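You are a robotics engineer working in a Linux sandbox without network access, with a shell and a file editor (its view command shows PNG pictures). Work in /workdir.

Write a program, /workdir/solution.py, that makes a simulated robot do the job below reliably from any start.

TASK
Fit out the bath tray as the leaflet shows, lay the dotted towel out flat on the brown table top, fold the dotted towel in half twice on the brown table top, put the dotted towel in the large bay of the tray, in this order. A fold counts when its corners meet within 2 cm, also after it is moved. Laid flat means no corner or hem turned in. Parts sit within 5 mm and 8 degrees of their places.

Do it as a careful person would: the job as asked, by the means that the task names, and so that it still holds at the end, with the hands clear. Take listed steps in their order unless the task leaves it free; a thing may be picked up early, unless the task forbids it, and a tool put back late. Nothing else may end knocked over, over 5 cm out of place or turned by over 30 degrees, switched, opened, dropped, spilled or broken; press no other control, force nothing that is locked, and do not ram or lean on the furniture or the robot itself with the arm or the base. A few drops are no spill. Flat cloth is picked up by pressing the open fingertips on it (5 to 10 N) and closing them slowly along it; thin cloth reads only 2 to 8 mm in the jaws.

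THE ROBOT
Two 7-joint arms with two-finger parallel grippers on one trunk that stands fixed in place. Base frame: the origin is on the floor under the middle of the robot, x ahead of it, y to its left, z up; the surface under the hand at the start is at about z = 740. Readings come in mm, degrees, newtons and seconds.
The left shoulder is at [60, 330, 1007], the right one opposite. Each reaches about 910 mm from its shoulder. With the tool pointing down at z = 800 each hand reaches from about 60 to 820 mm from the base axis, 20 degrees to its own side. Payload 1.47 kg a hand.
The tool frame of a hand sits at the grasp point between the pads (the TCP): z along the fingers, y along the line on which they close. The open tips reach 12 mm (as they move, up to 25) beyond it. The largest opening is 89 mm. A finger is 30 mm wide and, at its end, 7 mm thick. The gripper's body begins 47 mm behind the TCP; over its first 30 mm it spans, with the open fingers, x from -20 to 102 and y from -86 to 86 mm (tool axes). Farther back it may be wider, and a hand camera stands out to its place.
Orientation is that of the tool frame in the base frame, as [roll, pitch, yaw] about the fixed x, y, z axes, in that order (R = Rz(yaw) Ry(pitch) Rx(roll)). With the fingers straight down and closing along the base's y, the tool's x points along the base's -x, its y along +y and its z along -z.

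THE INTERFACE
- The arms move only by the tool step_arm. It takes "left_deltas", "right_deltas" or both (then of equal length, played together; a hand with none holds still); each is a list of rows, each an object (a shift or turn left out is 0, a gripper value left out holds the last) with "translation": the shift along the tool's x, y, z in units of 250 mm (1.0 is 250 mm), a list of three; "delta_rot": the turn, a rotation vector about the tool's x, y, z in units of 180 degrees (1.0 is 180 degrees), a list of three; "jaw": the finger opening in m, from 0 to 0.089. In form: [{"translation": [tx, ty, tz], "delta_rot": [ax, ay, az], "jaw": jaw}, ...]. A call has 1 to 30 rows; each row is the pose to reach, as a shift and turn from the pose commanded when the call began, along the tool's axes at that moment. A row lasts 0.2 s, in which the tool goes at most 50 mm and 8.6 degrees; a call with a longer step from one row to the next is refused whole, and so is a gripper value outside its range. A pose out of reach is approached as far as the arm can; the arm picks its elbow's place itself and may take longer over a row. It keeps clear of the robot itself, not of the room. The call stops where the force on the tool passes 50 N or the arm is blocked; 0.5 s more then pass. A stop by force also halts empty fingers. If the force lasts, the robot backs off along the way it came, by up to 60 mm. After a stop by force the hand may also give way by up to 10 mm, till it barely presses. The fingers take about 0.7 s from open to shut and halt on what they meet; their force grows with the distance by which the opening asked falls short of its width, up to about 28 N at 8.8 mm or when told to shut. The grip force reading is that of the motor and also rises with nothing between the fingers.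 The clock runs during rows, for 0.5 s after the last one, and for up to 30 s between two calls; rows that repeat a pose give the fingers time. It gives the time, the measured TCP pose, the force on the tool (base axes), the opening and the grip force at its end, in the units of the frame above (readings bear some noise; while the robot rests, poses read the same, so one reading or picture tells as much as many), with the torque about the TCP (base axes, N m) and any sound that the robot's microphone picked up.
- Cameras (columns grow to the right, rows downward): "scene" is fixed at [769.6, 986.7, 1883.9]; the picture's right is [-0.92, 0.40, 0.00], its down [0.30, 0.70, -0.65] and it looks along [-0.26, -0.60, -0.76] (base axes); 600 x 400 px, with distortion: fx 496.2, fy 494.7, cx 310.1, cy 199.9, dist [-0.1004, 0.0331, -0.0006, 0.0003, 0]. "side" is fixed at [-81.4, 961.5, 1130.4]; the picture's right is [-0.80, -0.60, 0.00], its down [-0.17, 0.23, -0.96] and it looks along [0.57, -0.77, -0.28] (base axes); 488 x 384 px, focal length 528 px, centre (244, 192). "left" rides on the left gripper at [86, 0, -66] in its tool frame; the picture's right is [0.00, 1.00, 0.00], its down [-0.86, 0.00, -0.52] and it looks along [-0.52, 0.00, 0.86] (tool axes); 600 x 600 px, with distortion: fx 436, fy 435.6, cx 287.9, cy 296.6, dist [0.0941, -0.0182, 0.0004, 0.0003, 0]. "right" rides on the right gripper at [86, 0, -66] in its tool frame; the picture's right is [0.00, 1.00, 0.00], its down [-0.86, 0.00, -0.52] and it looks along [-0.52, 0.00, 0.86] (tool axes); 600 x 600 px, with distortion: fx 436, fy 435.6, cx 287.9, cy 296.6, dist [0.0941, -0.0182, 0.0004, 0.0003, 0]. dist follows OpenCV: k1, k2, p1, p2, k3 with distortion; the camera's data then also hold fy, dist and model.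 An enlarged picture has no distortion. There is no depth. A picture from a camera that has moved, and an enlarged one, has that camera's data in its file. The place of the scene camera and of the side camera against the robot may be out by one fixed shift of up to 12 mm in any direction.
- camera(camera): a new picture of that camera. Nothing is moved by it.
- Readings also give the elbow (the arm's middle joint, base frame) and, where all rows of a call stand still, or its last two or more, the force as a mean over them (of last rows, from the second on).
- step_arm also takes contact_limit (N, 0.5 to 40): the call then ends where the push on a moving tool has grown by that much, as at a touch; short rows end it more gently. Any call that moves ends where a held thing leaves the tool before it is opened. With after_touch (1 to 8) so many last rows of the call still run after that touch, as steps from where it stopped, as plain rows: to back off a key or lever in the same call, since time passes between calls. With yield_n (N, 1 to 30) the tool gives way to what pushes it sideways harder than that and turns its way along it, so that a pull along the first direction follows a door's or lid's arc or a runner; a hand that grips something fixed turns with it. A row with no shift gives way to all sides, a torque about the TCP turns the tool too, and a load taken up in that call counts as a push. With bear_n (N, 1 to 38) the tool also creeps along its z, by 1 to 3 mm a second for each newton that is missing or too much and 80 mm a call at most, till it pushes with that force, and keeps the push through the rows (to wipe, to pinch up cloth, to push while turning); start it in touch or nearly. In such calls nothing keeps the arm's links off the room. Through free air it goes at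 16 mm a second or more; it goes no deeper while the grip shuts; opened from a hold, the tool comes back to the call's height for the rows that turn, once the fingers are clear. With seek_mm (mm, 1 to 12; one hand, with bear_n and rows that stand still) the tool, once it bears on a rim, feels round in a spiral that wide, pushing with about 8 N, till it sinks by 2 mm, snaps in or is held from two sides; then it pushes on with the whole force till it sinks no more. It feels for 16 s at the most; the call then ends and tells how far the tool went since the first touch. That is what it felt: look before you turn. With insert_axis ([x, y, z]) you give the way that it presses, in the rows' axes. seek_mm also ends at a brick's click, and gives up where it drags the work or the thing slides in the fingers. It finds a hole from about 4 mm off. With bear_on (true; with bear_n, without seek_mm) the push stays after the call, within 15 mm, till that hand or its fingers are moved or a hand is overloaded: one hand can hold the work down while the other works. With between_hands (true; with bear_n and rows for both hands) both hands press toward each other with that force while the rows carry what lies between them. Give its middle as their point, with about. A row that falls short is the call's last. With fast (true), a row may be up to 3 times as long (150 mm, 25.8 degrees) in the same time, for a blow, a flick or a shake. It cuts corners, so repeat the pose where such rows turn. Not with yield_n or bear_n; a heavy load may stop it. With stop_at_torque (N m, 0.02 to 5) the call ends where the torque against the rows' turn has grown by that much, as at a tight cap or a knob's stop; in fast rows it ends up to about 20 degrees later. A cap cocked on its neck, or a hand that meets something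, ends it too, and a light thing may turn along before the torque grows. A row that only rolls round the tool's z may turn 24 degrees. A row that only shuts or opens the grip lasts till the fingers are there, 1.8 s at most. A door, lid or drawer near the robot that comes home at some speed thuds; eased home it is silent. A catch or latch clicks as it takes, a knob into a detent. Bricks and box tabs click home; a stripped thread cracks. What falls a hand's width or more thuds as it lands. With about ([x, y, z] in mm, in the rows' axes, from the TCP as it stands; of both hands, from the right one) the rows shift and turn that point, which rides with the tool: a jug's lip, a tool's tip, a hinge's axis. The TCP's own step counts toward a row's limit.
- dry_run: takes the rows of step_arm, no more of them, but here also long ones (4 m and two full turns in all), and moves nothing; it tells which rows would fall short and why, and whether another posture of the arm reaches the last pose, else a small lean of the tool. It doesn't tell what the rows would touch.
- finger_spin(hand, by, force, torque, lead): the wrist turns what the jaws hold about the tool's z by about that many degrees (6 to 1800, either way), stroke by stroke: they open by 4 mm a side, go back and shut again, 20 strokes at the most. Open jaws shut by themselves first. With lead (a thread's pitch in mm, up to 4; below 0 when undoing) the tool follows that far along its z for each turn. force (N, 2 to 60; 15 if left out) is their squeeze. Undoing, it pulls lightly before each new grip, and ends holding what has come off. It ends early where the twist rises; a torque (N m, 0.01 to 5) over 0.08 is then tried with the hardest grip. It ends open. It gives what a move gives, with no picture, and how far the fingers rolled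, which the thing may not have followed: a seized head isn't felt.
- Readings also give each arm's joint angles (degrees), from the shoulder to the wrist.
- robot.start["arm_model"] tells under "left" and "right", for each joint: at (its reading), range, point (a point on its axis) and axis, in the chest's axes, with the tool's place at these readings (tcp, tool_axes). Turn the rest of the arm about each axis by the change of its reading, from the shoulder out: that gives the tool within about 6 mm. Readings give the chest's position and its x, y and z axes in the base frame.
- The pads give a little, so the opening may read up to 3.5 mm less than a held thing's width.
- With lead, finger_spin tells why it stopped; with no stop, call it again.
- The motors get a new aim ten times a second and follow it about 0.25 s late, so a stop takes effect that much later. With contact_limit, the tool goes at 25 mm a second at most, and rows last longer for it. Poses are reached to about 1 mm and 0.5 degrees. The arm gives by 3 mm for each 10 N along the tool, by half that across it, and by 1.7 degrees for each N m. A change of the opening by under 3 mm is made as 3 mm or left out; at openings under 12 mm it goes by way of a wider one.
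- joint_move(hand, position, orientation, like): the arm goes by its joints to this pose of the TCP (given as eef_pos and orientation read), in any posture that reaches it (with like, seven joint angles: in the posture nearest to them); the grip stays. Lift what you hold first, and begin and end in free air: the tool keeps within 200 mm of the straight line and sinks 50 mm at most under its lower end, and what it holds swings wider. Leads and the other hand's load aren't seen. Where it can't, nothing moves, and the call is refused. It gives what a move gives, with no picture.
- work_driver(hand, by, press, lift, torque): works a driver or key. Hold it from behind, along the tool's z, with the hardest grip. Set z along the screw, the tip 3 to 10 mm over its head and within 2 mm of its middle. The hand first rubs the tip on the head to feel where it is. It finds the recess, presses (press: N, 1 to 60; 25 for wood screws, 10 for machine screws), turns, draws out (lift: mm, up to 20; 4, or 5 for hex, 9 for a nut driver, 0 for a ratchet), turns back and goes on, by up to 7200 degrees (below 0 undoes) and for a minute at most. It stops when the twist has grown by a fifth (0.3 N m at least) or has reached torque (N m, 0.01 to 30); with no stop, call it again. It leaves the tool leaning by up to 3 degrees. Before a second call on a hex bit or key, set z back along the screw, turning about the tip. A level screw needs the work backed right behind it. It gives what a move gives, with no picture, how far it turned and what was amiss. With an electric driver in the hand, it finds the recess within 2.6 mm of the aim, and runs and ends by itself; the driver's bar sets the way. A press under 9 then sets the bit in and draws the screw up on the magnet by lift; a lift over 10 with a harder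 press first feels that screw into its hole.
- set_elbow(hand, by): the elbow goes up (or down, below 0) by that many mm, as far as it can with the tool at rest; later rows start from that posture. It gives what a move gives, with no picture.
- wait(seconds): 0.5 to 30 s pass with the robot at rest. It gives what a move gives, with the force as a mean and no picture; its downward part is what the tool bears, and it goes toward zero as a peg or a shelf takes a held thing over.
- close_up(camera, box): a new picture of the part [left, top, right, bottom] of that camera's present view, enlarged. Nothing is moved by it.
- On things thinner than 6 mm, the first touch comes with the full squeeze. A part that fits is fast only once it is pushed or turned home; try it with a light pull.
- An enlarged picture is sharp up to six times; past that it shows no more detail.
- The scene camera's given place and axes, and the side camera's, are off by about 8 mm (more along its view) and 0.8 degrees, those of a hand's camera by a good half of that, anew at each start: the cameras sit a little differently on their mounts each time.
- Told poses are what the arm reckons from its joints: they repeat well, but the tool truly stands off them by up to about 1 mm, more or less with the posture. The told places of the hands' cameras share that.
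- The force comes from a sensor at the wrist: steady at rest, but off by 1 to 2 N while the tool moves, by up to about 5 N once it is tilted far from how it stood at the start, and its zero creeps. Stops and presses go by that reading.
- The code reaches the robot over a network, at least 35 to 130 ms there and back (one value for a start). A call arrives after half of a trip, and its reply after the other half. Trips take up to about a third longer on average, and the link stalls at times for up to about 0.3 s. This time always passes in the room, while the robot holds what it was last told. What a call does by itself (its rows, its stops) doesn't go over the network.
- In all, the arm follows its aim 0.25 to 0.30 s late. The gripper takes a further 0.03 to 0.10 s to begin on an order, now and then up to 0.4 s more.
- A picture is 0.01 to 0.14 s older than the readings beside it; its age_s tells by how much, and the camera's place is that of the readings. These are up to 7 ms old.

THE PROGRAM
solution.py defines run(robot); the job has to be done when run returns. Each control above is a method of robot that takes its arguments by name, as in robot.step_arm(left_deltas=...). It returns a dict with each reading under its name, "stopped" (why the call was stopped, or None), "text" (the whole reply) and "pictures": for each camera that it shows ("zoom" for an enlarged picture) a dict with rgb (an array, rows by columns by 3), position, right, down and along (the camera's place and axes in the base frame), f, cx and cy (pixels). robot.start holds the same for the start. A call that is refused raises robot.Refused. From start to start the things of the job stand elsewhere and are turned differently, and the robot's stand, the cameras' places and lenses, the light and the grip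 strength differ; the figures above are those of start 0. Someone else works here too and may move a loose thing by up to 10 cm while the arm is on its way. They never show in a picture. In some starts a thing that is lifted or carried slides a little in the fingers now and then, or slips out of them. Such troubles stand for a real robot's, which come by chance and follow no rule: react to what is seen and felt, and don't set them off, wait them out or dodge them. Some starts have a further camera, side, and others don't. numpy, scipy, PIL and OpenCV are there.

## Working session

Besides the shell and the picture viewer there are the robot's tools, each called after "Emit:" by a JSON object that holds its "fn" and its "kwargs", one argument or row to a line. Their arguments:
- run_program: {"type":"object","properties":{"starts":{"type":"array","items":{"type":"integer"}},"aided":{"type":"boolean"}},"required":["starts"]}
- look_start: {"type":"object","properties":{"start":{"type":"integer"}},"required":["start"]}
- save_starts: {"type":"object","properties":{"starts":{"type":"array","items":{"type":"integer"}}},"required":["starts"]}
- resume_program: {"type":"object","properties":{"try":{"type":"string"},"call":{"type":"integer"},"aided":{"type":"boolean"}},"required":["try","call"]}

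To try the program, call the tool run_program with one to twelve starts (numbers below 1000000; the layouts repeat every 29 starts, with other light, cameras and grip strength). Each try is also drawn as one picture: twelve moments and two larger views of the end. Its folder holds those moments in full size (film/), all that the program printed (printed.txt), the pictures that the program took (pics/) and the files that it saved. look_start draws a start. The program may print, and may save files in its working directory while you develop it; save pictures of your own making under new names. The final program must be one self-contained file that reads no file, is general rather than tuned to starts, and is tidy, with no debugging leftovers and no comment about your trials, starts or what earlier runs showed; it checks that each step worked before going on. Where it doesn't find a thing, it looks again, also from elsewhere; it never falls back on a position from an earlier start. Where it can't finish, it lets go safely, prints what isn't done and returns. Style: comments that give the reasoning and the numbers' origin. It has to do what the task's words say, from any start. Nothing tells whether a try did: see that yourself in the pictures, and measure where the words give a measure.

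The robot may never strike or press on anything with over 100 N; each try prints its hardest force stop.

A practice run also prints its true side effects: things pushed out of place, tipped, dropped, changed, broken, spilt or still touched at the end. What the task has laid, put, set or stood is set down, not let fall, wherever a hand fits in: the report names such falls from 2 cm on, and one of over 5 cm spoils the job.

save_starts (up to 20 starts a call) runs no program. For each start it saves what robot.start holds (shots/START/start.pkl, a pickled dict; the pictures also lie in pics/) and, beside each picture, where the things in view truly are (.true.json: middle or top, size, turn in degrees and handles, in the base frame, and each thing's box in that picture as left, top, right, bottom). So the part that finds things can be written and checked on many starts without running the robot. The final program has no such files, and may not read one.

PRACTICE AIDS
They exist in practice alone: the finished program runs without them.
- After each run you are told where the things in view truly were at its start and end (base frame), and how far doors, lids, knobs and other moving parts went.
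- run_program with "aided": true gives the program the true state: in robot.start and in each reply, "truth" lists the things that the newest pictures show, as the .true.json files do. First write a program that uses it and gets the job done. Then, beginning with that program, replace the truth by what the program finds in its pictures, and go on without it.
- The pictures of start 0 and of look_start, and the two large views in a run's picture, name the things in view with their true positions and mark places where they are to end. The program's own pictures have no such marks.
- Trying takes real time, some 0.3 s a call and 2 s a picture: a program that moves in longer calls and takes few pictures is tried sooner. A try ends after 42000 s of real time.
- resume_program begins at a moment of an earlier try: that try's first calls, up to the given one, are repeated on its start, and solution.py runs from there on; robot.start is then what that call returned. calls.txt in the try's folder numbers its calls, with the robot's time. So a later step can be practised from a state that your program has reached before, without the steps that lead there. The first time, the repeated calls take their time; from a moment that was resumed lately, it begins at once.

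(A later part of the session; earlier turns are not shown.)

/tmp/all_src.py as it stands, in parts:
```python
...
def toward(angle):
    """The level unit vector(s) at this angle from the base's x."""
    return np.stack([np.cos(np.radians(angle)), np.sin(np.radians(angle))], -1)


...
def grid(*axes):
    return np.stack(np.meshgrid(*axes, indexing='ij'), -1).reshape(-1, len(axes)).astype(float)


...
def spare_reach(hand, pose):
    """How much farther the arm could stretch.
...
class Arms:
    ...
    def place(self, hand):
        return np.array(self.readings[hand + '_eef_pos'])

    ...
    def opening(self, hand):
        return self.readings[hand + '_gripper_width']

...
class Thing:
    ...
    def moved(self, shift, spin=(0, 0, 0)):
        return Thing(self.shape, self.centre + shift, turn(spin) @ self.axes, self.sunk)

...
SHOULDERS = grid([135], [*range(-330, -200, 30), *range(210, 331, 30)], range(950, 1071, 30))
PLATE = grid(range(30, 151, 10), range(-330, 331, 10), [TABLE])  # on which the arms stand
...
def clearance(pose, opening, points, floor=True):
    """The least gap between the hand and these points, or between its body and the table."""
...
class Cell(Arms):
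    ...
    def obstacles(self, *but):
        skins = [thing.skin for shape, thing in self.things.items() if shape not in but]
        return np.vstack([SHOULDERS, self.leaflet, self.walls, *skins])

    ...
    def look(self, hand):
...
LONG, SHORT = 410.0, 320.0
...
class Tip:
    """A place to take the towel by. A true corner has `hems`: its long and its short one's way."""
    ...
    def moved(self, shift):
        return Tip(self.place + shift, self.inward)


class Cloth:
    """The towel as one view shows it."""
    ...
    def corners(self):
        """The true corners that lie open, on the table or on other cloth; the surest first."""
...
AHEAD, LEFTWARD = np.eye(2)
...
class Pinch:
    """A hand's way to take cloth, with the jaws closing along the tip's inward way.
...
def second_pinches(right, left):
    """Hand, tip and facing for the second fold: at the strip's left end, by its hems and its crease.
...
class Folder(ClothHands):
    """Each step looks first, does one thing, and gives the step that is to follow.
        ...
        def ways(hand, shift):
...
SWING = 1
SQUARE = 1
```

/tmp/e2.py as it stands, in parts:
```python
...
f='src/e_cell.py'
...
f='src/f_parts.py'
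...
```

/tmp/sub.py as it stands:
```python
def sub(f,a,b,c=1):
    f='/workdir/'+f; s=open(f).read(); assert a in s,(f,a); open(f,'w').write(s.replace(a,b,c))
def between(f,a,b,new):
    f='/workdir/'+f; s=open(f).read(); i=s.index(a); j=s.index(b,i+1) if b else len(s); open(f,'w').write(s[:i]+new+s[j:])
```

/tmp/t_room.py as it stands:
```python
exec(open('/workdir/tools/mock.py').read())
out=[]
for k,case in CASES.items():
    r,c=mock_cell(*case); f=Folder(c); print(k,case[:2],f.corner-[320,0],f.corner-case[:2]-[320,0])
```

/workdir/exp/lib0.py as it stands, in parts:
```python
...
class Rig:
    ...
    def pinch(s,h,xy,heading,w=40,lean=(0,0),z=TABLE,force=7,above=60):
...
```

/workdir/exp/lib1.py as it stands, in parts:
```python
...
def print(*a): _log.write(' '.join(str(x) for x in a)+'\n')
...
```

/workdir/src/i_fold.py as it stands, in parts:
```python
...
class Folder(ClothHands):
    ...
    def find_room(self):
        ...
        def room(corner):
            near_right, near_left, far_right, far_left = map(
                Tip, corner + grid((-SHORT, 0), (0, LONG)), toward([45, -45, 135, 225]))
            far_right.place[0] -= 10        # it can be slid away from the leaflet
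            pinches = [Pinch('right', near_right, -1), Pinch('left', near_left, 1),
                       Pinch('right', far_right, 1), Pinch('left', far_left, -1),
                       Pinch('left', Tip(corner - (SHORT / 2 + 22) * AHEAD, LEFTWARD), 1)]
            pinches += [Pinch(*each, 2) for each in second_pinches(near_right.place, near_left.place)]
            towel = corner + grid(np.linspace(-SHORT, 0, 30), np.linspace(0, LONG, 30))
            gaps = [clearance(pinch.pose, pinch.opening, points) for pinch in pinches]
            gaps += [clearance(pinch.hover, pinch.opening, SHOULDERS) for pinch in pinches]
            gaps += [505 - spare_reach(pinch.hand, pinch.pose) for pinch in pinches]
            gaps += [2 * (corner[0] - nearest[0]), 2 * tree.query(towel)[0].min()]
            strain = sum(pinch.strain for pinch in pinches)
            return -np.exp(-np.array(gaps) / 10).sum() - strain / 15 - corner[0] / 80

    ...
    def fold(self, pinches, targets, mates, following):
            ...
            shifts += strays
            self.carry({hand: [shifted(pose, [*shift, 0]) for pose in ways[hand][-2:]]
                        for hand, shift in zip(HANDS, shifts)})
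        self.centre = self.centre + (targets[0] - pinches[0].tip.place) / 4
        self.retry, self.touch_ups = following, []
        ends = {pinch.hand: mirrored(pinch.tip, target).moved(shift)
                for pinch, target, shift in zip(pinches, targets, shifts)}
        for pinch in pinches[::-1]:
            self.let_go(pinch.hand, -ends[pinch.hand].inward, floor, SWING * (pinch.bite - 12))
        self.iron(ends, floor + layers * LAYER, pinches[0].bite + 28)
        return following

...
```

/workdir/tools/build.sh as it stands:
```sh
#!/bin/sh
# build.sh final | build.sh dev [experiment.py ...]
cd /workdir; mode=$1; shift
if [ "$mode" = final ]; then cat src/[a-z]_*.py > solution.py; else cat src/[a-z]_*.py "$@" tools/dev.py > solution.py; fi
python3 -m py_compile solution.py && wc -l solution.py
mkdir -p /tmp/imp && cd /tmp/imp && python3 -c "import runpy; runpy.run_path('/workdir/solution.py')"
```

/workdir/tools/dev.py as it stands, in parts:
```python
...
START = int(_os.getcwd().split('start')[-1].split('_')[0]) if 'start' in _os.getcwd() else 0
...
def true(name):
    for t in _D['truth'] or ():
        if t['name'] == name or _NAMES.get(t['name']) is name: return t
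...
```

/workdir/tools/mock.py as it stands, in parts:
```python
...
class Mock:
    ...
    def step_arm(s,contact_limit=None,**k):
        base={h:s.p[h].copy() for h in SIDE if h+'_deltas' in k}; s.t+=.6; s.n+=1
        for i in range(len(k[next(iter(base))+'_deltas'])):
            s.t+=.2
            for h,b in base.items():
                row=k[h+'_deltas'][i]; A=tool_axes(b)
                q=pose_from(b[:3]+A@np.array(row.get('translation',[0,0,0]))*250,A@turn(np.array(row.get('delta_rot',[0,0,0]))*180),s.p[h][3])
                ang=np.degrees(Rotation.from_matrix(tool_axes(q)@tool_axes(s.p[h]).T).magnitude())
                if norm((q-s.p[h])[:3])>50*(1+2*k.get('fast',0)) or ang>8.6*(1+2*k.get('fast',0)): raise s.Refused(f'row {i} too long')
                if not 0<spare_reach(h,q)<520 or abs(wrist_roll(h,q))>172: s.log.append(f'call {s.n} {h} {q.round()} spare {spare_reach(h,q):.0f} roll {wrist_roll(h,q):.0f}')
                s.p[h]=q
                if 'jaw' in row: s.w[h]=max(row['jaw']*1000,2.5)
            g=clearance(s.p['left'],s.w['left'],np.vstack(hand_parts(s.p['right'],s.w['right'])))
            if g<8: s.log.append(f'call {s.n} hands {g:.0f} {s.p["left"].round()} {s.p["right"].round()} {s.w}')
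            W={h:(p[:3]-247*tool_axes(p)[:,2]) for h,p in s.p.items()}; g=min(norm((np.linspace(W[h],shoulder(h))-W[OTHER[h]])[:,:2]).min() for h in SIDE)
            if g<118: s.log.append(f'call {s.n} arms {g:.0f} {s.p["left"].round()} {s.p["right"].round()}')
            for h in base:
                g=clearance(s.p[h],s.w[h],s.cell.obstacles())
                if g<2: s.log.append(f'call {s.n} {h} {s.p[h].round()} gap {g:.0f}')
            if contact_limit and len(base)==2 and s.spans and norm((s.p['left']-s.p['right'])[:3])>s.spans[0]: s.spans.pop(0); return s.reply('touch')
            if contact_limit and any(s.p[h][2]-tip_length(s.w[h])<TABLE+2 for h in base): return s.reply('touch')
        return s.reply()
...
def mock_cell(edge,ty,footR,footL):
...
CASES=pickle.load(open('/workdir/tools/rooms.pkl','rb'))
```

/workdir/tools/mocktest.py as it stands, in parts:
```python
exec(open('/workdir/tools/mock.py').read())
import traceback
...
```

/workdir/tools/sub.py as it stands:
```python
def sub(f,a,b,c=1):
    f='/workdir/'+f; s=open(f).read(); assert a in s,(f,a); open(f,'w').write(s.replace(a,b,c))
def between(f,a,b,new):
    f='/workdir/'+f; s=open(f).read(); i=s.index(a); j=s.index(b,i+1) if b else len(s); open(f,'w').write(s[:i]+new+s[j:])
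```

```bash
cd /workdir && python3 - <<'EOF'
exec(open('tools/sub.py').read())
sub('src/i_fold.py','''            gaps += [clearance(pinch.hover, pinch.opening, SHOULDERS) for pinch in pinches]
''','''            gaps += [clearance(pinches[-2].hover, 0, SHOULDERS)]
''')
sub('src/i_fold.py','SWING * (pinch.bite - 12))',"SWING * (pinch.bite - 12) * (pinch.hand == 'right'))")
s=open('tools/mock.py').read().replace("g=clearance(s.p[h],s.w[h],s.cell.obstacles())","g=clearance(s.p[h],s.w[h],np.vstack([s.cell.obstacles(),PLATE]),floor=s.p[h][0]>s.cell.table_edge+35)")
open('tools/mock.py','w').write(s)
EOF
(FULL=1 python3 tools/mocktest.py 2 10 16 9 > /tmp/m1.txt 2>&1 & SQ=0 python3 tools/mocktest.py 0 2 10 16 3 22 > /tmp/m2.txt 2>&1; wait); cut -c1-220 /tmp/m1.txt /tmp/m2.txt
```

```text
## 2 (195.0, -107.0) [556. -42.] [41. 65.] cpu 4.0 
    stow call 206 right [202.  36. 761. -90.  24.   0.] gap 0 sim 506 cpu 22
## 9 (395.0, -157.0) [ 720. -102.] [ 5. 55.] cpu 4.2 
    fold1 call slide {'right': [array([-26.,  -0.]), array([-23.,  -0.])]} sim 527 cpu 23
## 10 (245.0, -257.0) [ 582. -192.] [17. 65.] cpu 2.0 
    fold1 call slide {'right': [array([-16.,  -0.]), array([-13.,  -0.])]} sim 536 cpu 20
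## 16 (245.0, -157.0) [618. -72.] [53. 85.] cpu 2.8 
   FAIL spread360 ['let_go', 'first_clear'] there is no room to lay the towel
    spread360 call 26 right [ 593.  -44.  858. -180.    0.    0.] gap 1
   FAIL spread270 ['let_go', 'first_clear'] there is no room to lay the towel
   FAIL spread360 ['let_go', 'first_clear'] there is no room to lay the towel
   FAIL tug23 ['slide', 'point_at'] the right hand cannot get at a corner
    iron call - ironed 1/2
   FAIL fold1 ['smooth', 'fold', 'take'] the hands cannot take the towel where it lies sim 439 cpu 18
## 0 (295.0, -107.0) [626. -52.] [11. 55.] cpu 4.3 
    fold2 call 45 hands 6 [450. -11. 776. 182.   0.   0.] [337. -25. 779. -44.   0.  21.] {'left': 10.0, 'right': 2.5} sim 213 cpu 13
## 2 (195.0, -107.0) [556. -22.] [41. 85.] cpu 2.7 
    fold2 call 41 hands 7 [382.  98. 890. 182.  -0. -10.] [268.  83. 896. -36.   4.   8.] {'left': 2.5, 'right': 2.5}
    fold2 call 45 hands 6 [380.  19. 776. 182.   0.   0.] [267.   5. 779. -44.   0.  21.] {'left': 10.0, 'right': 2.5}
    stow call 73 right [202.  56. 761. -90.  24.   0.] gap 0 sim 217 cpu 12
## 3 (345.0, -207.0) [ 676. -112.] [11. 95.] cpu 2.3 
    fold1 call slide {'right': [array([-16.,  -0.]), array([-13.,  -0.])]}
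    fold2 call 50 hands 6 [500. -71. 776. 182.   0.   0.] [387. -86. 779. -44.   0.  21.] {'left': 10.0, 'right': 2.5} sim 220 cpu 11
## 10 (245.0, -257.0) [ 576. -192.] [11. 65.] cpu 2.0 
    fold1 call slide {'right': [array([-16.,  -0.]), array([-13.,  -0.])]}
    fold2 call 46 hands 5 [397. 159. 798. 181.  -0.  -1.] [293. 156. 803.  42.   2.  28.] {'left': 2.5, 'right': 2.5}
    fold2 call 50 hands 6 [ 400. -151.  776.  182.    0.    0.] [ 287. -166.  779.  -44.    0.   21.] {'left': 10.0, 'right': 2.5} sim 225 cpu 11
## 16 (245.0, -157.0) [618. -72.] [53. 85.] cpu 2.4 
   FAIL fold1 ['smooth', 'fold', 'take'] the hands cannot take the towel where it lies
    fold2 call 27 hands 6 [442. -31. 776. 182.   0.   0.] [329. -45. 779. -44.   0.  21.] {'left': 10.0, 'right': 2.5} sim 174 cpu 10
## 22 (395.0, -307.0) [ 726. -152.] [ 11. 155.] cpu 2.6 
    fold1 call slide {'right': [array([-16.,  -0.]), array([-13.,  -0.])]}
    fold2 call 50 hands 6 [ 550. -111.  776.  182.   -0.   -0.] [ 437. -125.  779.  -44.    0.   21.] {'left': 10.0, 'right': 2.5} sim 228 cpu 11
```

```bash
cd /workdir && cat > /tmp/t_room2.py <<'EOF'
exec(open('/workdir/tools/mock.py').read())
for k in (16,2,10,9):
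    r,c=mock_cell(*CASES[k]); nearest=np.array([c.table_edge+SHORT,CASES[k][1]]); points=c.obstacles()
    for dx in (5,17,29,41,53):
      for dy in (65,85):
        corner=nearest+[dx,dy]
        near_right, near_left, far_right, far_left = map(Tip, corner + grid((-SHORT, 0), (0, LONG)), toward([45, -45, 135, 225]))
        far_right.place[0] -= 10
        pinches = [Pinch('right', near_right, -1), Pinch('left', near_left, 1),Pinch('right', far_right, 1), Pinch('left', far_left, -1),Pinch('left', Tip(corner - (SHORT / 2 + 22) * AHEAD, LEFTWARD), 1)]
        pinches += [Pinch(*each, 2) for each in second_pinches(near_right.place, near_left.place)]
        print(k,dx,dy,'clear',[round(clearance(p.pose,p.opening,points)) for p in pinches],'hover',[round(clearance(p.hover,p.opening,points)) for p in pinches],'fold',[round(505-spare_reach(p.hand,p.pose)) for p in pinches][:2],'strain',[round(p.strain,1) for p in pinches])
EOF
python3 /tmp/t_room2.py | sed 's/np.float64//g; s/[()]//g'
```

```text
16 5 65 clear [41, 40, 1, 41, 19, 42, 42] hover [111, 31, 66, 115, 84, 27, 182] fold [97, 10] strain [0.0, 9.0, 0.0, 0.0, 0.0, 0.0, 0.0]
16 5 85 clear [41, 40, 0, 41, 36, 42, 42] hover [122, 29, 63, 132, 101, 27, 182] fold [113, 8] strain [0.0, 8.0, 0.0, 0.0, 0.0, 0.0, 0.0]
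16 17 65 clear [41, 41, 0, 41, 19, 42, 42] hover [104, 42, 56, 109, 82, 39, 182] fold [105, 12] strain [0.0, 6.0, 0.0, 0.0, 0.0, 0.0, 0.0]
16 17 85 clear [41, 41, 0, 41, 36, 42, 42] hover [116, 41, 53, 126, 99, 39, 182] fold [121, 9] strain [0.0, 5.0, 0.0, 0.0, 0.0, 0.0, 0.0]
16 29 65 clear [41, 41, 0, 41, 19, 42, 42] hover [98, 54, 46, 104, 81, 51, 182] fold [113, 10] strain [0.0, 2.0, 0.0, 0.0, 0.0, 0.0, 0.0]
16 29 85 clear [41, 41, 0, 41, 36, 42, 42] hover [111, 53, 43, 122, 98, 51, 182] fold [128, 10] strain [0.0, 2.0, 0.0, 0.0, 0.0, 0.0, 0.0]
16 41 65 clear [34, 41, 0, 41, 19, 42, 42] hover [93, 66, 36, 99, 81, 63, 182] fold [121, 16] strain [0.0, 0.0, 0.0, 0.0, 0.0, 0.0, 0.0]
16 41 85 clear [41, 41, 0, 41, 36, 42, 42] hover [106, 65, 34, 117, 98, 63, 182] fold [136, 15] strain [0.0, 0.0, 0.0, 0.0, 0.0, 0.0, 0.0]
16 53 65 clear [29, 41, 0, 41, 19, 42, 42] hover [89, 78, 25, 95, 81, 75, 182] fold [130, 28] strain [0.0, 0.0, 0.0, 0.0, 0.0, 0.0, 0.0]
16 53 85 clear [41, 41, 0, 41, 36, 42, 42] hover [103, 77, 23, 114, 98, 75, 182] fold [144, 27] strain [0.0, 0.0, 0.0, 0.0, 0.0, 0.0, 0.0]
2 5 65 clear [41, 38, 32, 40, 19, 25, 42] hover [111, 0, 88, 110, 84, 0, 157] fold [113, 10] strain [0.0, 18.0, 0.0, 0.0, 0.0, 0.0, 0.0]
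2 5 85 clear [41, 39, 41, 41, 36, 0, 42] hover [122, 0, 104, 110, 101, 5, 157] fold [131, 10] strain [0.0, 16.0, 0.0, 0.0, 0.0, 17.0, 0.0]
2 17 65 clear [41, 39, 40, 30, 19, 37, 42] hover [104, 0, 94, 100, 82, 0, 169] fold [118, 8] strain [0.0, 15.0, 0.0, 0.0, 0.0, 0.0, 0.0]
2 17 85 clear [41, 39, 41, 33, 36, 0, 42] hover [116, 0, 109, 100, 99, 3, 169] fold [136, 7] strain [0.0, 13.0, 0.0, 0.0, 0.0, 20.0, 0.0]
2 29 65 clear [41, 39, 40, 19, 19, 42, 42] hover [98, 3, 101, 89, 81, 0, 181] fold [124, 10] strain [0.0, 13.0, 0.0, 0.0, 0.0, 0.0, 0.0]
2 29 85 clear [41, 40, 39, 23, 36, 0, 42] hover [111, 8, 110, 90, 98, 3, 181] fold [141, 8] strain [0.0, 11.0, 0.0, 0.0, 0.0, 22.0, 0.0]
2 41 65 clear [34, 40, 30, 11, 19, 42, 42] hover [93, 15, 100, 79, 81, 12, 182] fold [130, 9] strain [0.0, 10.0, 0.0, 0.0, 0.0, 3.0, 0.0]
2 41 85 clear [41, 40, 29, 15, 36, 0, 42] hover [106, 17, 99, 80, 98, 9, 182] fold [147, 11] strain [0.0, 9.0, 0.0, 0.0, 0.0, 25.0, 0.0]
2 53 65 clear [29, 40, 20, 4, 19, 42, 42] hover [89, 27, 90, 69, 81, 23, 182] fold [137, 8] strain [0.0, 7.0, 0.0, 0.0, 0.0, 5.0, 0.0]
2 53 85 clear [41, 41, 18, 9, 36, 0, 42] hover [103, 28, 89, 69, 98, 21, 182] fold [154, 9] strain [0.0, 6.0, 0.0, 0.0, 0.0, 28.0, 0.0]
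10 5 65 clear [41, 41, 11, 41, 19, 42, 42] hover [59, 49, 81, 93, 84, 27, 182] fold [28, 13] strain [0.0, 0.0, 0.0, 0.0, 0.0, 0.0, 0.0]
10 5 85 clear [41, 41, 12, 41, 36, 42, 42] hover [67, 48, 81, 106, 101, 27, 182] fold [40, 10] strain [0.0, 4.0, 0.0, 0.0, 0.0, 0.0, 0.0]
10 17 65 clear [41, 41, 3, 38, 19, 42, 42] hover [70, 61, 71, 85, 82, 39, 182] fold [37, 24] strain [0.0, 0.0, 0.0, 0.0, 0.0, 0.0, 0.0]
10 17 85 clear [41, 41, 5, 41, 36, 42, 42] hover [78, 56, 70, 98, 99, 39, 182] fold [49, 14] strain [0.0, 0.0, 0.0, 0.0, 0.0, 0.0, 0.0]
10 29 65 clear [41, 41, 0, 35, 19, 42, 42] hover [80, 72, 61, 78, 81, 51, 182] fold [47, 34] strain [0.0, 0.0, 0.0, 0.0, 0.0, 0.0, 0.0]
10 29 85 clear [41, 41, 0, 41, 36, 42, 42] hover [89, 65, 60, 90, 98, 51, 182] fold [59, 25] strain [0.0, 0.0, 0.0, 0.0, 0.0, 0.0, 0.0]
10 41 65 clear [34, 41, 0, 34, 19, 42, 42] hover [91, 84, 50, 69, 81, 63, 182] fold [57, 45] strain [0.0, 0.0, 0.0, 0.0, 0.0, 0.0, 0.0]
10 41 85 clear [41, 41, 0, 41, 36, 42, 42] hover [100, 75, 49, 83, 98, 63, 182] fold [69, 36] strain [0.0, 0.0, 0.0, 0.0, 0.0, 0.0, 0.0]
10 53 65 clear [29, 41, 0, 34, 19, 42, 42] hover [89, 96, 40, 62, 81, 75, 182] fold [68, 55] strain [0.0, 0.0, 0.0, 0.0, 0.0, 0.0, 0.0]
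10 53 85 clear [41, 41, 0, 41, 36, 42, 42] hover [103, 86, 39, 75, 98, 75, 182] fold [78, 47] strain [0.0, 0.0, 0.0, 0.0, 0.0, 0.0, 0.0]
9 5 65 clear [41, 41, 2, 41, 19, 41, 42] hover [111, 179, 66, 166, 84, 170, 182] fold [208, 130] strain [0.0, 0.0, 0.0, 0.0, 0.0, 9.0, 0.0]
9 5 85 clear [41, 41, 2, 41, 36, 37, 42] hover [122, 179, 68, 181, 101, 167, 182] fold [220, 129] strain [0.0, 0.0, 0.0, 0.0, 0.0, 19.0, 0.0]
9 17 65 clear [41, 41, 0, 41, 19, 41, 42] hover [104, 181, 57, 160, 82, 177, 182] fold [218, 142] strain [0.0, 0.0, 0.0, 0.0, 0.0, 12.0, 0.0]
9 17 85 clear [41, 41, 0, 41, 36, 31, 42] hover [116, 181, 60, 177, 99, 175, 182] fold [229, 141] strain [0.0, 0.0, 0.0, 0.0, 0.0, 22.0, 0.0]
9 29 65 clear [41, 41, 0, 41, 19, 40, 42] hover [98, 181, 50, 155, 81, 176, 182] fold [228, 154] strain [0.0, 0.0, 0.0, 0.0, 0.0, 14.0, 0.0]
9 29 85 clear [41, 41, 0, 41, 36, 25, 42] hover [111, 181, 56, 172, 98, 173, 182] fold [239, 153] strain [0.0, 0.0, 1.0, 0.0, 0.0, 25.0, 0.0]
9 41 65 clear [34, 41, 0, 41, 19, 40, 42] hover [93, 181, 44, 150, 81, 176, 182] fold [238, 166] strain [0.0, 0.0, 2.0, 0.0, 0.0, 17.0, 0.0]
9 41 85 clear [41, 41, 0, 41, 36, 19, 42] hover [106, 181, 50, 168, 98, 172, 182] fold [249, 165] strain [0.0, 0.0, 3.0, 0.0, 0.0, 28.0, 0.0]
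9 53 65 clear [29, 41, 0, 41, 19, 35, 42] hover [89, 181, 39, 146, 81, 174, 182] fold [248, 178] strain [0.0, 0.0, 4.0, 0.0, 0.0, 20.0, 0.0]
9 53 85 clear [41, 41, 0, 41, 36, 13, 42] hover [103, 181, 41, 164, 98, 172, 182] fold [259, 177] strain [0.0, 0.0, 6.0, 0.0, 0.0, 31.0, 0.0]
```

```bash
cd /workdir && python3 - <<'EOF'
exec(open('tools/sub.py').read())
between('src/i_fold.py',"            far_right.place[0] -= 10","            pinches += [Pinch(*each, 2)",'''            pinches = [Pinch('right', near_right, -1), Pinch('left', near_left, 1),
                       Pinch('left', far_left, -1),
                       Pinch('left', Tip(corner - (SHORT / 2 + 22) * AHEAD, LEFTWARD), 1)]
            # The far right corner can be slid away from the leaflet, but the less the better.
            pinches += [Pinch('right', far_right.moved(-back * AHEAD), 1) for back in (15, 35)]
''')
EOF
python3 /tmp/t_room.py; (FULL=1 python3 tools/mocktest.py 16 2 > /tmp/m1.txt 2>&1 & FULL=1 python3 tools/mocktest.py 10 3 > /tmp/m2.txt 2>&1; wait); cut -c1-220 /tmp/m1.txt /tmp/m2.txt
```

```text
0 (295.0, -107.0) [306. -52.] [11. 55.]
1 (345.0, -157.0) [356. -92.] [11. 65.]
2 (195.0, -107.0) [242. -42.] [47. 65.]
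3 (345.0, -207.0) [ 356. -142.] [11. 65.]
4 (395.0, -257.0) [ 406. -132.] [ 11. 125.]
7 (395.0, -257.0) [ 406. -162.] [11. 95.]
9 (395.0, -157.0) [ 400. -102.] [ 5. 55.]
10 (245.0, -257.0) [ 256. -192.] [11. 65.]
14 (295.0, -207.0) [ 312. -112.] [17. 95.]
16 (245.0, -157.0) [250. -72.] [ 5. 85.]
17 (395.0, -207.0) [ 406. -122.] [11. 85.]
20 (345.0, -207.0) [ 362. -112.] [17. 95.]
21 (395.0, -307.0) [ 412. -202.] [ 17. 105.]
22 (395.0, -307.0) [ 406. -152.] [ 11. 155.]
23 (395.0, -257.0) [ 412. -162.] [17. 95.]
24 (395.0, -157.0) [ 406. -102.] [11. 55.]
26 (295.0, -207.0) [ 306. -122.] [11. 85.]
## 2 (195.0, -107.0) [562. -42.] [47. 65.] cpu 5.3 
    stow call 203 right [202.  36. 761. -90.  24.   0.] gap 0 sim 515 cpu 28
## 16 (245.0, -157.0) [570. -72.] [ 5. 85.] cpu 3.7 
    fold1 call slide {'right': [array([-26.,  -0.]), array([-23.,  -0.])]} sim 530 cpu 25
## 3 (345.0, -207.0) [ 676. -142.] [11. 65.] cpu 4.1 
    fold1 call slide {'right': [array([-16.,  -0.]), array([-13.,  -0.])]} sim 534 cpu 26
## 10 (245.0, -257.0) [ 576. -192.] [11. 65.] cpu 2.6 
    fold1 call slide {'right': [array([-16.,  -0.]), array([-13.,  -0.])]} sim 535 cpu 24
```

```bash
cd /workdir && cat > exp/b1.py <<'EOF'


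_frun = Folder.run
def frun(self, *a):
    global SWING, SQUARE
    k = STARTS.index(START); SWING, SQUARE = k % 2, 1; print('SWING', SWING, 'SQUARE', SQUARE); return _frun(self, *a)
Folder.run = frun
def _who(n=2): return [f.name for f in _tb.extract_stack()]
def _corners(): return np.array(true('dotted towel')['own_corners']).astype(int)
_carry = Folder.carry
def carry(self, ways, step=30):
    first = len(list(ways.values())[0]) > 2 and step < 33
    if first: self.cell.look(list(ways)[0]); print('PEEK held', _corners())
    _carry(self, ways, step)
    if 'stow' in _who(): self.cell.look('right')
    if step < 40: print('PEEK', 'over' if first else 'laid', _corners())
Folder.carry = carry
_let_go = Folder.let_go
def let_go(self, hand, *a):
    _let_go(self, hand, *a)
    if len(a) > 1 and not self.holds: self.cell.look(hand); print('PEEK let', hand, _corners())
Folder.let_go = let_go
_stray = Cloth.stray
def stray(self, corner):
    s = _stray(self, corner); print('  stray', s, 'mate', corner.place + s); return s
Cloth.stray = stray
_scoop = Folder.scoop
def scoop(self, way):
    cell = self.cell; _move = cell.move
    def move(ways, **k):
        if k.get('step') != 12: return _move(ways, **k)
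        for part in (ways['right'][:2], ways['right'][2:]):
            _move({'right': part}, **k); cell.look('right'); print('PEEK scoop', _corners())
    cell.move = move
    try: _scoop(self, way)
    finally: del cell.move; print('SCOOPED', cell.opening('right'))
Folder.scoop = scoop
_overview = Folder.overview
def overview(self, height=520, *a):
    cloth = _overview(self, height, *a)
    if height < 500: print('  tops', [c for c in cloth.corners() if c.score > 0.7])
    return cloth
Folder.overview = overview
STARTS = [232, 234, 235, 236, 237, 238, 240, 242, 243, 245, 246, 248]
LIMIT = 3400
EOF
tools/build.sh dev exp/b1.py
```

```text
2708 solution.py
```

Emit:
{"fn": "run_program", "kwargs": {
  "starts": [232,234,235,236,237,238,240,242,243,245,246,248],
  "aided": true
}}

```text
start 232: the program ran to its end; ended at 1009 s after 487 calls; force stops 0; side effects: tenugui is still touched; picture: runs/038_start232/film.png
truly, at the start (base frame, mm): bottle stand middle [387.0, 312.0, 765.0], turned 120.0 degrees; small shampoo bottle middle [572.0, 503.0, 785.0], turned -98.0 degrees; small conditioner bottle middle [422.0, 605.0, 785.0], turned 71.0 degrees; small body wash bottle middle [437.0, 496.0, 785.0], turned 69.0 degrees; blue soap dish middle [529.0, 281.0, 765.0], turned 45.0 degrees; yuzu soap middle [503.0, 422.0, 753.0], turned 2.0 degrees; dotted towel middle [505.0, 148.0, 762.0], its own corners [[503.0, 128.0, 741.0], [618.0, 114.0, 748.0], [429.0, 98.0, 772.0], [340.0, 139.0, 741.0]], 22% lying open; brown table top top [640.0, 50.0, 740.0], turned -90.0 degrees; large bay of the tray top [475.0, -280.0, 746.0], turned -90.0 degrees; cypress bath tray middle [475.0, -250.0, 761.0], turned -90.0 degrees; leaflet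 middle [765.0, -68.0, 873.0], turned -94.0 degrees
truly, at the end (base frame, mm): bottle stand middle [523.0, -143.0, 771.0], turned 90.0 degrees; small shampoo bottle middle [570.0, -142.0, 791.0], turned -113.0 degrees; small conditioner bottle middle [522.0, -142.0, 791.0], turned 59.0 degrees; small body wash bottle middle [474.0, -144.0, 791.0], turned 70.0 degrees; blue soap dish middle [397.0, -142.0, 771.0], turned -91.0 degrees; yuzu soap middle [398.0, -142.0, 801.0], turned 89.0 degrees; dotted towel middle [384.0, 115.0, 973.0], its own corners [[371.0, 12.0, 1067.0], [384.0, 289.0, 1074.0], [383.0, 18.0, 1079.0], [450.0, 90.0, 806.0]], 16% lying open; brown table top top [640.0, 50.0, 740.0], turned -90.0 degrees; large bay of the tray top [475.0, -280.0, 746.0], turned -90.0 degrees; cypress bath tray middle [475.0, -250.0, 761.0], turned -90.0 degrees
EXC

start 234: the program ran to its end; ended at 1058 s after 492 calls; force stops 0; side effects: tenugui is still touched; picture: runs/038_start234/film.png
truly, at the start (base frame, mm): bottle stand middle [430.0, 383.0, 765.0], turned 119.0 degrees; small shampoo bottle middle [240.0, 450.0, 785.0], turned 43.0 degrees; small conditioner bottle middle [472.0, 263.0, 785.0], turned 93.0 degrees; small body wash bottle middle [322.0, 480.0, 785.0], turned 105.0 degrees; blue soap dish middle [708.0, 456.0, 765.0], turned -17.0 degrees; yuzu soap middle [423.0, 525.0, 753.0], turned -126.0 degrees; dotted towel middle [379.0, 52.0, 763.0], its own corners [[408.0, 62.0, 741.0], [503.0, 31.0, 752.0], [308.0, -28.0, 781.0], [230.0, 4.0, 741.0]], 23% lying open; brown table top top [540.0, 50.0, 740.0], turned -90.0 degrees; large bay of the tray top [375.0, -280.0, 746.0], turned -90.0 degrees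; cypress bath tray middle [375.0, -250.0, 761.0], turned -90.0 degrees; leaflet middle [717.0, 99.0, 873.0], turned -87.0 degrees
truly, at the end (base frame, mm): bottle stand middle [421.0, -142.0, 771.0], turned 90.0 degrees; small shampoo bottle middle [470.0, -143.0, 791.0], turned -2.0 degrees; small conditioner bottle middle [420.0, -142.0, 791.0], turned 47.0 degrees; small body wash bottle middle [373.0, -142.0, 791.0], turned 79.0 degrees; blue soap dish middle [296.0, -142.0, 771.0], turned 91.0 degrees; yuzu soap middle [296.0, -142.0, 801.0], turned -89.0 degrees; dotted towel middle [448.0, 181.0, 746.0], its own corners [[529.0, 404.0, 746.0], [394.0, 226.0, 741.0], [545.0, -62.0, 750.0], [281.0, 117.0, 749.0]], 51% lying open; brown table top top [540.0, 50.0, 740.0], turned -90.0 degrees; large bay of the tray top [375.0, -280.0, 746.0], turned -90.0 degrees; leaflet middle [717.0, 99.0, 873.0], turned -87.0 degrees; cypress bath tray middle [375.0, -250.0, 761.0], turned -90.0 degrees
EXC

start 235: the program ran to its end; ended at 1184 s after 565 calls; force stops 0; side effects: tenugui is still touched; picture: runs/038_start235/film.png
truly, at the start (base frame, mm): bottle stand middle [371.0, 367.0, 765.0], turned 0.0 degrees; small shampoo bottle middle [577.0, 270.0, 785.0], turned 5.0 degrees; small conditioner bottle middle [598.0, 370.0, 785.0], turned 101.0 degrees; small body wash bottle middle [439.0, 326.0, 785.0], turned 166.0 degrees; blue soap dish middle [579.0, 184.0, 765.0], turned 110.0 degrees; yuzu soap middle [670.0, 406.0, 753.0], turned 116.0 degrees; dotted towel middle [523.0, -21.0, 762.0], its own corners [[533.0, -8.0, 741.0], [640.0, -30.0, 746.0], [456.0, -50.0, 767.0], [397.0, -94.0, 741.0]], 21% lying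 open; brown table top top [690.0, -50.0, 740.0], turned -90.0 degrees; large bay of the tray top [525.0, -380.0, 746.0], turned -90.0 degrees; cypress bath tray middle [525.0, -350.0, 761.0], turned -90.0 degrees
truly, at the end (base frame, mm): bottle stand middle [576.0, -247.0, 771.0], turned 88.0 degrees; small shampoo bottle middle [624.0, -248.0, 791.0], turned -31.0 degrees; small conditioner bottle middle [576.0, -247.0, 791.0], turned 69.0 degrees; small body wash bottle middle [528.0, -247.0, 791.0], turned 131.0 degrees; blue soap dish middle [449.0, -244.0, 771.0], turned 88.0 degrees; yuzu soap middle [449.0, -244.0, 801.0], turned 87.0 degrees; dotted towel middle [415.0, 82.0, 743.0], its own corners [[349.0, 288.0, 741.0], [328.0, 271.0, 728.0], [364.0, -125.0, 751.0], [354.0, -119.0, 748.0]], 49% lying open; brown table top top [690.0, -50.0, 740.0], turned -90.0 degrees; large bay of the tray top [524.0, -384.0, 746.0], turned -92.0 degrees; cypress bath tray middle [525.0, -354.0, 761.0], turned -92.0 degrees; leaflet middle [824.0, -162.0, 873.0], turned -81.0 degrees
EXC

start 236: the program ran to its end; ended at 897 s after 435 calls; force stops 0; side effects: none; picture: runs/038_start236/film.png
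truly, at the start (base frame, mm): bottle stand middle [465.0, 158.0, 765.0], turned 16.0 degrees; small shampoo bottle middle [661.0, 404.0, 785.0], turned -16.0 degrees; small conditioner bottle middle [546.0, 96.0, 785.0], turned -80.0 degrees; small body wash bottle middle [483.0, 293.0, 785.0], turned -110.0 degrees; blue soap dish middle [656.0, 152.0, 765.0], turned 83.0 degrees; yuzu soap middle [650.0, 247.0, 753.0], turned 53.0 degrees; dotted towel middle [608.0, -66.0, 762.0], its own corners [[630.0, -52.0, 741.0], [735.0, -116.0, 747.0], [554.0, -17.0, 769.0], [448.0, -56.0, 741.0]], 20% lying open; brown table top top [740.0, -100.0, 740.0], turned -90.0 degrees; large bay of the tray top [575.0, -430.0, 746.0], turned -90.0 degrees; cypress bath tray middle [575.0, -400.0, 761.0], turned -90.0 degrees
truly, at the end (base frame, mm): bottle stand middle [623.0, -292.0, 771.0], turned -90.0 degrees; small shampoo bottle middle [670.0, -292.0, 791.0], turned -62.0 degrees; small conditioner bottle middle [622.0, -292.0, 791.0], turned -126.0 degrees; small body wash bottle middle [574.0, -292.0, 791.0], turned -154.0 degrees; blue soap dish middle [497.0, -291.0, 771.0], turned 89.0 degrees; yuzu soap middle [497.0, -291.0, 801.0], turned 89.0 degrees; dotted towel middle [579.0, -436.0, 754.0], its own corners [[516.0, -352.0, 747.0], [516.0, -361.0, 753.0], [606.0, -440.0, 752.0], [501.0, -330.0, 747.0]], 26% lying open; brown table top top [740.0, -100.0, 740.0], turned -90.0 degrees; large bay of the tray top [575.0, -430.0, 746.0], turned -90.0 degrees; cypress bath tray middle [575.0, -400.0, 761.0], turned -90.0 degrees

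start 237: the program ran to its end; ended at 901 s after 408 calls; force stops 0; side effects: none; picture: runs/038_start237/film.png
truly, at the start (base frame, mm): bottle stand middle [411.0, 204.0, 765.0], turned 11.0 degrees; small shampoo bottle middle [676.0, 238.0, 785.0], turned 55.0 degrees; small conditioner bottle middle [750.0, 292.0, 785.0], turned -127.0 degrees; small body wash bottle middle [470.0, 394.0, 785.0], turned -3.0 degrees; blue soap dish middle [787.0, 185.0, 765.0], turned 159.0 degrees; yuzu soap middle [544.0, 242.0, 753.0], turned -62.0 degrees; dotted towel middle [601.0, -38.0, 762.0], its own corners [[603.0, -34.0, 741.0], [717.0, -81.0, 748.0], [509.0, -25.0, 756.0], [437.0, -36.0, 741.0]], 21% lying open; brown table top top [690.0, -100.0, 740.0], turned -90.0 degrees; large bay of the tray top [525.0, -430.0, 746.0], turned -90.0 degrees; cypress bath tray middle [525.0, -400.0, 761.0], turned -90.0 degrees; folded blue t-shirt middle [522.0, 975.0, 771.0], turned -89.0 degrees; folded blue t-shirt middle [525.0, 980.0, 750.0], turned -91.0 degrees
truly, at the end (base frame, mm): bottle stand middle [572.0, -291.0, 771.0], turned -90.0 degrees; small shampoo bottle middle [619.0, -290.0, 791.0], turned 9.0 degrees; small conditioner bottle middle [571.0, -290.0, 791.0], turned -170.0 degrees; small body wash bottle middle [523.0, -291.0, 791.0], turned -44.0 degrees; blue soap dish middle [876.0, 196.0, 765.0], turned 162.0 degrees; yuzu soap middle [544.0, 242.0, 753.0], turned -62.0 degrees; dotted towel middle [515.0, -427.0, 753.0], its own corners [[454.0, -354.0, 768.0], [447.0, -342.0, 753.0], [457.0, -327.0, 751.0], [427.0, -362.0, 753.0]], 24% lying open; brown table top top [690.0, -100.0, 740.0], turned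 -90.0 degrees; large bay of the tray top [525.0, -430.0, 746.0], turned -90.0 degrees; cypress bath tray middle [525.0, -400.0, 761.0], turned -90.0 degrees

start 238: the program ran to its end; ended at 1040 s after 474 calls; force stops 0; side effects: tenugui is still touched; picture: runs/038_start238/film.png
truly, at the start (base frame, mm): bottle stand middle [536.0, 101.0, 765.0], turned -159.0 degrees; small shampoo bottle middle [421.0, 362.0, 785.0], turned 38.0 degrees; small conditioner bottle middle [629.0, 18.0, 785.0], turned 41.0 degrees; small body wash bottle middle [432.0, 275.0, 785.0], turned 84.0 degrees; blue soap dish middle [586.0, 311.0, 765.0], turned -67.0 degrees; yuzu soap middle [787.0, 86.0, 753.0], turned 163.0 degrees; dotted towel middle [554.0, -69.0, 762.0], its own corners [[581.0, -65.0, 741.0], [678.0, -70.0, 751.0], [495.0, -84.0, 766.0], [406.0, -128.0, 742.0]], 22% lying open; brown table top top [690.0, -150.0, 740.0], turned -90.0 degrees; large bay of the tray top [525.0, -480.0, 746.0], turned -90.0 degrees; cypress bath tray middle [525.0, -450.0, 761.0], turned -90.0 degrees
truly, at the end (base frame, mm): bottle stand middle [573.0, -341.0, 771.0], turned 90.0 degrees; small shampoo bottle middle [622.0, -340.0, 791.0], turned -9.0 degrees; small conditioner bottle middle [573.0, -342.0, 791.0], turned 8.0 degrees; small body wash bottle middle [525.0, -341.0, 791.0], turned 40.0 degrees; blue soap dish middle [449.0, -341.0, 771.0], turned -90.0 degrees; yuzu soap middle [449.0, -341.0, 801.0], turned 89.0 degrees; dotted towel middle [496.0, -86.0, 749.0], its own corners [[435.0, 8.0, 741.0], [486.0, 24.0, 744.0], [464.0, -236.0, 741.0], [477.0, -264.0, 749.0]], 38% lying open; brown table top top [690.0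, -150.0, 740.0], turned -90.0 degrees; large bay of the tray top [526.0, -479.0, 746.0], turned -90.0 degrees; cypress bath tray middle [526.0, -449.0, 761.0], turned -90.0 degrees; leaflet middle [827.0, -294.0, 873.0], turned -81.0 degrees
EXC

start 240: the program ran to its end; ended at 1037 s after 489 calls; force stops 0; side effects: tenugui is still touched; picture: runs/038_start240/film.png
truly, at the start (base frame, mm): bottle stand middle [499.0, 284.0, 765.0], turned 146.0 degrees; small shampoo bottle middle [674.0, 412.0, 785.0], turned 40.0 degrees; small conditioner bottle middle [461.0, 438.0, 785.0], turned 30.0 degrees; small body wash bottle middle [487.0, 169.0, 785.0], turned 22.0 degrees; blue soap dish middle [714.0, 187.0, 765.0], turned 42.0 degrees; yuzu soap middle [810.0, 355.0, 753.0], turned 67.0 degrees; dotted towel middle [611.0, 74.0, 760.0], its own corners [[627.0, 72.0, 741.0], [716.0, 4.0, 750.0], [524.0, 58.0, 756.0], [457.0, 75.0, 741.0]], 23% lying open; brown table top top [740.0, 0.0, 740.0], turned -90.0 degrees; large bay of the tray top [575.0, -330.0, 746.0], turned -90.0 degrees; cypress bath tray middle [575.0, -300.0, 761.0], turned -90.0 degrees
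truly, at the end (base frame, mm): bottle stand middle [622.0, -195.0, 771.0], turned -90.0 degrees; small shampoo bottle middle [670.0, -194.0, 791.0], turned 23.0 degrees; small conditioner bottle middle [622.0, -194.0, 791.0], turned 15.0 degrees; small body wash bottle middle [574.0, -194.0, 791.0], turned -11.0 degrees; blue soap dish middle [495.0, -193.0, 771.0], turned -91.0 degrees; yuzu soap middle [494.0, -194.0, 801.0], turned 88.0 degrees; dotted towel middle [535.0, 78.0, 751.0], its own corners [[454.0, 214.0, 746.0], [457.0, 186.0, 741.0], [507.0, -127.0, 745.0], [540.0, -74.0, 742.0]], 32% lying open; brown table top top [740.0, 0.0, 740.0], turned -90.0 degrees; large bay of the tray top [573.0, -332.0, 746.0], turned -91.0 degrees; cypress bath tray middle [573.0, -302.0, 761.0], turned -91.0 degrees; leaflet middle [974.0, -102.0, 873.0], turned -89.0 degrees
EXC

start 242: the program ran to its end; ended at 1188 s after 548 calls; force stops 0; side effects: tenugui is still touched; picture: runs/038_start242/film.png
truly, at the start (base frame, mm): bottle stand middle [406.0, 431.0, 765.0], turned 99.0 degrees; small shampoo bottle middle [357.0, 284.0, 785.0], turned -132.0 degrees; small conditioner bottle middle [367.0, 171.0, 785.0], turned 108.0 degrees; small body wash bottle middle [614.0, 226.0, 785.0], turned 38.0 degrees; blue soap dish middle [747.0, 184.0, 765.0], turned -18.0 degrees; yuzu soap middle [534.0, 188.0, 753.0], turned -9.0 degrees; dotted towel middle [429.0, -46.0, 762.0], its own corners [[433.0, -50.0, 741.0], [547.0, -91.0, 749.0], [334.0, -64.0, 766.0], [267.0, -65.0, 741.0]], 23% lying open; brown table top top [590.0, -100.0, 740.0], turned -90.0 degrees; large bay of the tray top [425.0, -430.0, 746.0],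 turned -90.0 degrees; leaflet middle [713.0, -130.0, 873.0], turned -87.0 degrees; cypress bath tray middle [425.0, -400.0, 761.0], turned -90.0 degrees; folded blue t-shirt middle [425.0, 980.0, 750.0], turned -91.0 degrees
truly, at the end (base frame, mm): bottle stand middle [474.0, -296.0, 771.0], turned 88.0 degrees; small shampoo bottle middle [522.0, -298.0, 791.0], turned 167.0 degrees; small conditioner bottle middle [474.0, -296.0, 791.0], turned 44.0 degrees; small body wash bottle middle [426.0, -294.0, 791.0], turned 25.0 degrees; blue soap dish middle [349.0, -292.0, 771.0], turned -91.0 degrees; yuzu soap middle [351.0, -293.0, 801.0], turned -91.0 degrees; dotted towel middle [385.0, -47.0, 736.0], its own corners [[545.0, -168.0, 751.0], [575.0, 105.0, 745.0], [218.0, 111.0, 687.0], [219.0, -206.0, 685.0]], 84% lying open; brown table top top [590.0, -100.0, 740.0], turned -90.0 degrees; leaflet middle [713.0, -130.0, 873.0], turned -87.0 degrees; cypress bath tray middle [424.0, -402.0, 761.0], turned -91.0 degrees
EXC

start 243: the program ran to its end; ended at 1039 s after 508 calls; force stops 0; side effects: tenugui is still touched; picture: runs/038_start243/film.png
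truly, at the start (base frame, mm): bottle stand middle [627.0, 204.0, 765.0], turned 131.0 degrees; small shampoo bottle middle [782.0, 295.0, 785.0], turned 104.0 degrees; small conditioner bottle middle [763.0, 149.0, 785.0], turned 34.0 degrees; small body wash bottle middle [485.0, 423.0, 785.0], turned 142.0 degrees; blue soap dish middle [682.0, 416.0, 765.0], turned 177.0 degrees; yuzu soap middle [579.0, 482.0, 753.0], turned 63.0 degrees; dotted towel middle [607.0, -31.0, 764.0], its own corners [[638.0, -24.0, 741.0], [700.0, -104.0, 748.0], [512.0, -16.0, 771.0], [461.0, -7.0, 741.0]], 19% lying open; brown table top top [740.0, -50.0, 740.0], turned -90.0 degrees; large bay of the tray top [575.0, -380.0, 746.0], turned -90.0 degrees; cypress bath tray middle [575.0, -350.0, 761.0], turned -90.0 degrees
truly, at the end (base frame, mm): bottle stand middle [621.0, -242.0, 771.0], turned 90.0 degrees; small shampoo bottle middle [669.0, -242.0, 791.0], turned 77.0 degrees; small conditioner bottle middle [621.0, -241.0, 791.0], turned 7.0 degrees; small body wash bottle middle [574.0, -242.0, 791.0], turned 116.0 degrees; blue soap dish middle [497.0, -242.0, 771.0], turned 91.0 degrees; yuzu soap middle [497.0, -243.0, 801.0], turned 90.0 degrees; dotted towel middle [625.0, 116.0, 744.0], its own corners [[697.0, -98.0, 750.0], [481.0, 36.0, 755.0], [703.0, 373.0, 741.0], [502.0, 202.0, 756.0]], 52% lying open; brown table top top [740.0, -50.0, 740.0], turned -90.0 degrees; large bay of the tray top [575.0, -380.0, 746.0], turned -90.0 degrees; leaflet middle [903.0, -162.0, 873.0], turned -93.0 degrees; cypress bath tray middle [575.0, -350.0, 761.0], turned -90.0 degrees
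EXC

start 245: the program ran to its end; ended at 1034 s after 515 calls; force stops 0; side effects: tenugui is still touched; picture: runs/038_start245/film.png
truly, at the start (base frame, mm): bottle stand middle [662.0, 353.0, 765.0], turned -160.0 degrees; small shampoo bottle middle [633.0, 150.0, 785.0], turned 17.0 degrees; small conditioner bottle middle [505.0, 346.0, 785.0], turned 101.0 degrees; small body wash bottle middle [566.0, 198.0, 785.0], turned 85.0 degrees; blue soap dish middle [469.0, 259.0, 765.0], turned -177.0 degrees; yuzu soap middle [709.0, 31.0, 753.0], turned -118.0 degrees; dotted towel middle [604.0, -66.0, 761.0], its own corners [[624.0, -74.0, 741.0], [692.0, -157.0, 756.0], [509.0, -42.0, 750.0], [454.0, -8.0, 742.0]], 22% lying open; brown table top top [740.0, -150.0, 740.0], turned -90.0 degrees; large bay of the tray top [575.0, -480.0, 746.0], turned -90.0 degrees; cypress bath tray middle [575.0, -450.0, 761.0], turned -90.0 degrees
truly, at the end (base frame, mm): bottle stand middle [625.0, -341.0, 771.0], turned -91.0 degrees; small shampoo bottle middle [673.0, -342.0, 791.0], turned -27.0 degrees; small conditioner bottle middle [624.0, -342.0, 791.0], turned 56.0 degrees; small body wash bottle middle [578.0, -340.0, 791.0], turned 44.0 degrees; blue soap dish middle [501.0, -339.0, 771.0], turned -91.0 degrees; yuzu soap middle [502.0, -341.0, 801.0], turned -91.0 degrees; dotted towel middle [554.0, 16.0, 748.0], its own corners [[531.0, 153.0, 741.0], [485.0, 62.0, 741.0], [538.0, -246.0, 746.0], [597.0, -6.0, 741.0]], 44% lying open; brown table top top [740.0, -150.0, 740.0], turned -90.0 degrees; large bay of the tray top [576.0, -479.0, 746.0], turned -91.0 degrees; cypress bath tray middle [576.0, -449.0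, 761.0], turned -91.0 degrees; leaflet middle [950.0, -122.0, 873.0], turned -93.0 degrees
EXC

start 246: the program ran to its end; ended at 1055 s after 517 calls; force stops 0; side effects: tenugui is still touched; picture: runs/038_start246/film.png
truly, at the start (base frame, mm): bottle stand middle [423.0, 249.0, 765.0], turned -146.0 degrees; small shampoo bottle middle [602.0, 292.0, 785.0], turned -131.0 degrees; small conditioner bottle middle [706.0, 352.0, 785.0], turned 52.0 degrees; small body wash bottle middle [535.0, 246.0, 785.0], turned 42.0 degrees; blue soap dish middle [463.0, 438.0, 765.0], turned -133.0 degrees; yuzu soap middle [547.0, 156.0, 753.0], turned 16.0 degrees; dotted towel middle [502.0, 15.0, 760.0], its own corners [[527.0, 22.0, 741.0], [618.0, -38.0, 748.0], [395.0, 24.0, 756.0], [334.0, 52.0, 741.0]], 24% lying open; brown table top top [640.0, -50.0, 740.0], turned -90.0 degrees; large bay of the tray top [475.0, -380.0, 746.0], turned -90.0 degrees; cypress bath tray middle [475.0, -350.0, 761.0], turned -90.0 degrees
truly, at the end (base frame, mm): bottle stand middle [523.0, -241.0, 771.0], turned 90.0 degrees; small shampoo bottle middle [571.0, -242.0, 791.0], turned -147.0 degrees; small conditioner bottle middle [523.0, -241.0, 791.0], turned 38.0 degrees; small body wash bottle middle [476.0, -240.0, 791.0], turned 25.0 degrees; blue soap dish middle [506.0, -105.0, 765.0], turned -91.0 degrees; yuzu soap middle [591.0, 145.0, 753.0], turned 1.0 degrees; dotted towel middle [455.0, 128.0, 743.0], its own corners [[298.0, -79.0, 741.0], [596.0, -42.0, 744.0], [613.0, 312.0, 762.0], [303.0, 330.0, 741.0]], 91% lying open; brown table top top [640.0, -50.0, 740.0], turned -90.0 degrees; large bay of the tray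 top [475.0, -380.0, 746.0], turned -90.0 degrees; leaflet middle [854.0, 25.0, 873.0], turned -85.0 degrees; cypress bath tray middle [475.0, -350.0, 761.0], turned -90.0 degrees
EXC

start 248: the program ran to its end; ended at 1004 s after 457 calls; force stops 0; side effects: tenugui is still touched; picture: runs/038_start248/film.png
truly, at the start (base frame, mm): bottle stand middle [328.0, 305.0, 765.0], turned -35.0 degrees; small shampoo bottle middle [482.0, 505.0, 785.0], turned 42.0 degrees; small conditioner bottle middle [515.0, 155.0, 785.0], turned -93.0 degrees; small body wash bottle middle [699.0, 339.0, 785.0], turned -128.0 degrees; blue soap dish middle [723.0, 250.0, 765.0], turned -112.0 degrees; yuzu soap middle [686.0, 495.0, 753.0], turned 144.0 degrees; dotted towel middle [451.0, 15.0, 762.0], its own corners [[486.0, 4.0, 744.0], [555.0, -59.0, 754.0], [359.0, 4.0, 756.0], [300.0, 46.0, 741.0]], 22% lying open; brown table top top [590.0, 0.0, 740.0], turned -90.0 degrees; large bay of the tray top [425.0, -330.0, 746.0], turned -90.0 degrees; cypress bath tray middle [425.0, -300.0, 761.0], turned -90.0 degrees; leaflet middle [707.0, -90.0, 873.0], turned -80.0 degrees
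truly, at the end (base frame, mm): bottle stand middle [476.0, -194.0, 771.0], turned -91.0 degrees; small shampoo bottle middle [524.0, -195.0, 791.0], turned -4.0 degrees; small conditioner bottle middle [476.0, -194.0, 791.0], turned -119.0 degrees; small body wash bottle middle [428.0, -193.0, 791.0], turned -175.0 degrees; blue soap dish middle [353.0, -191.0, 771.0], turned 89.0 degrees; yuzu soap middle [354.0, -192.0, 801.0], turned 89.0 degrees; dotted towel middle [416.0, 107.0, 742.0], its own corners [[253.0, -97.0, 741.0], [545.0, -58.0, 770.0], [547.0, 277.0, 746.0], [267.0, 304.0, 746.0]], 95% lying open; brown table top top [590.0, 0.0, 740.0], turned -90.0 degrees; large bay of the tray top [429.0, -331.0, 746.0], turned -91.0 degrees; leaflet middle [707.0, -90.0, 873.0], turned -80.0 degrees; cypress bath tray middle [429.0, -301.0, 761.0], turned -91.0 degrees
EXC
```

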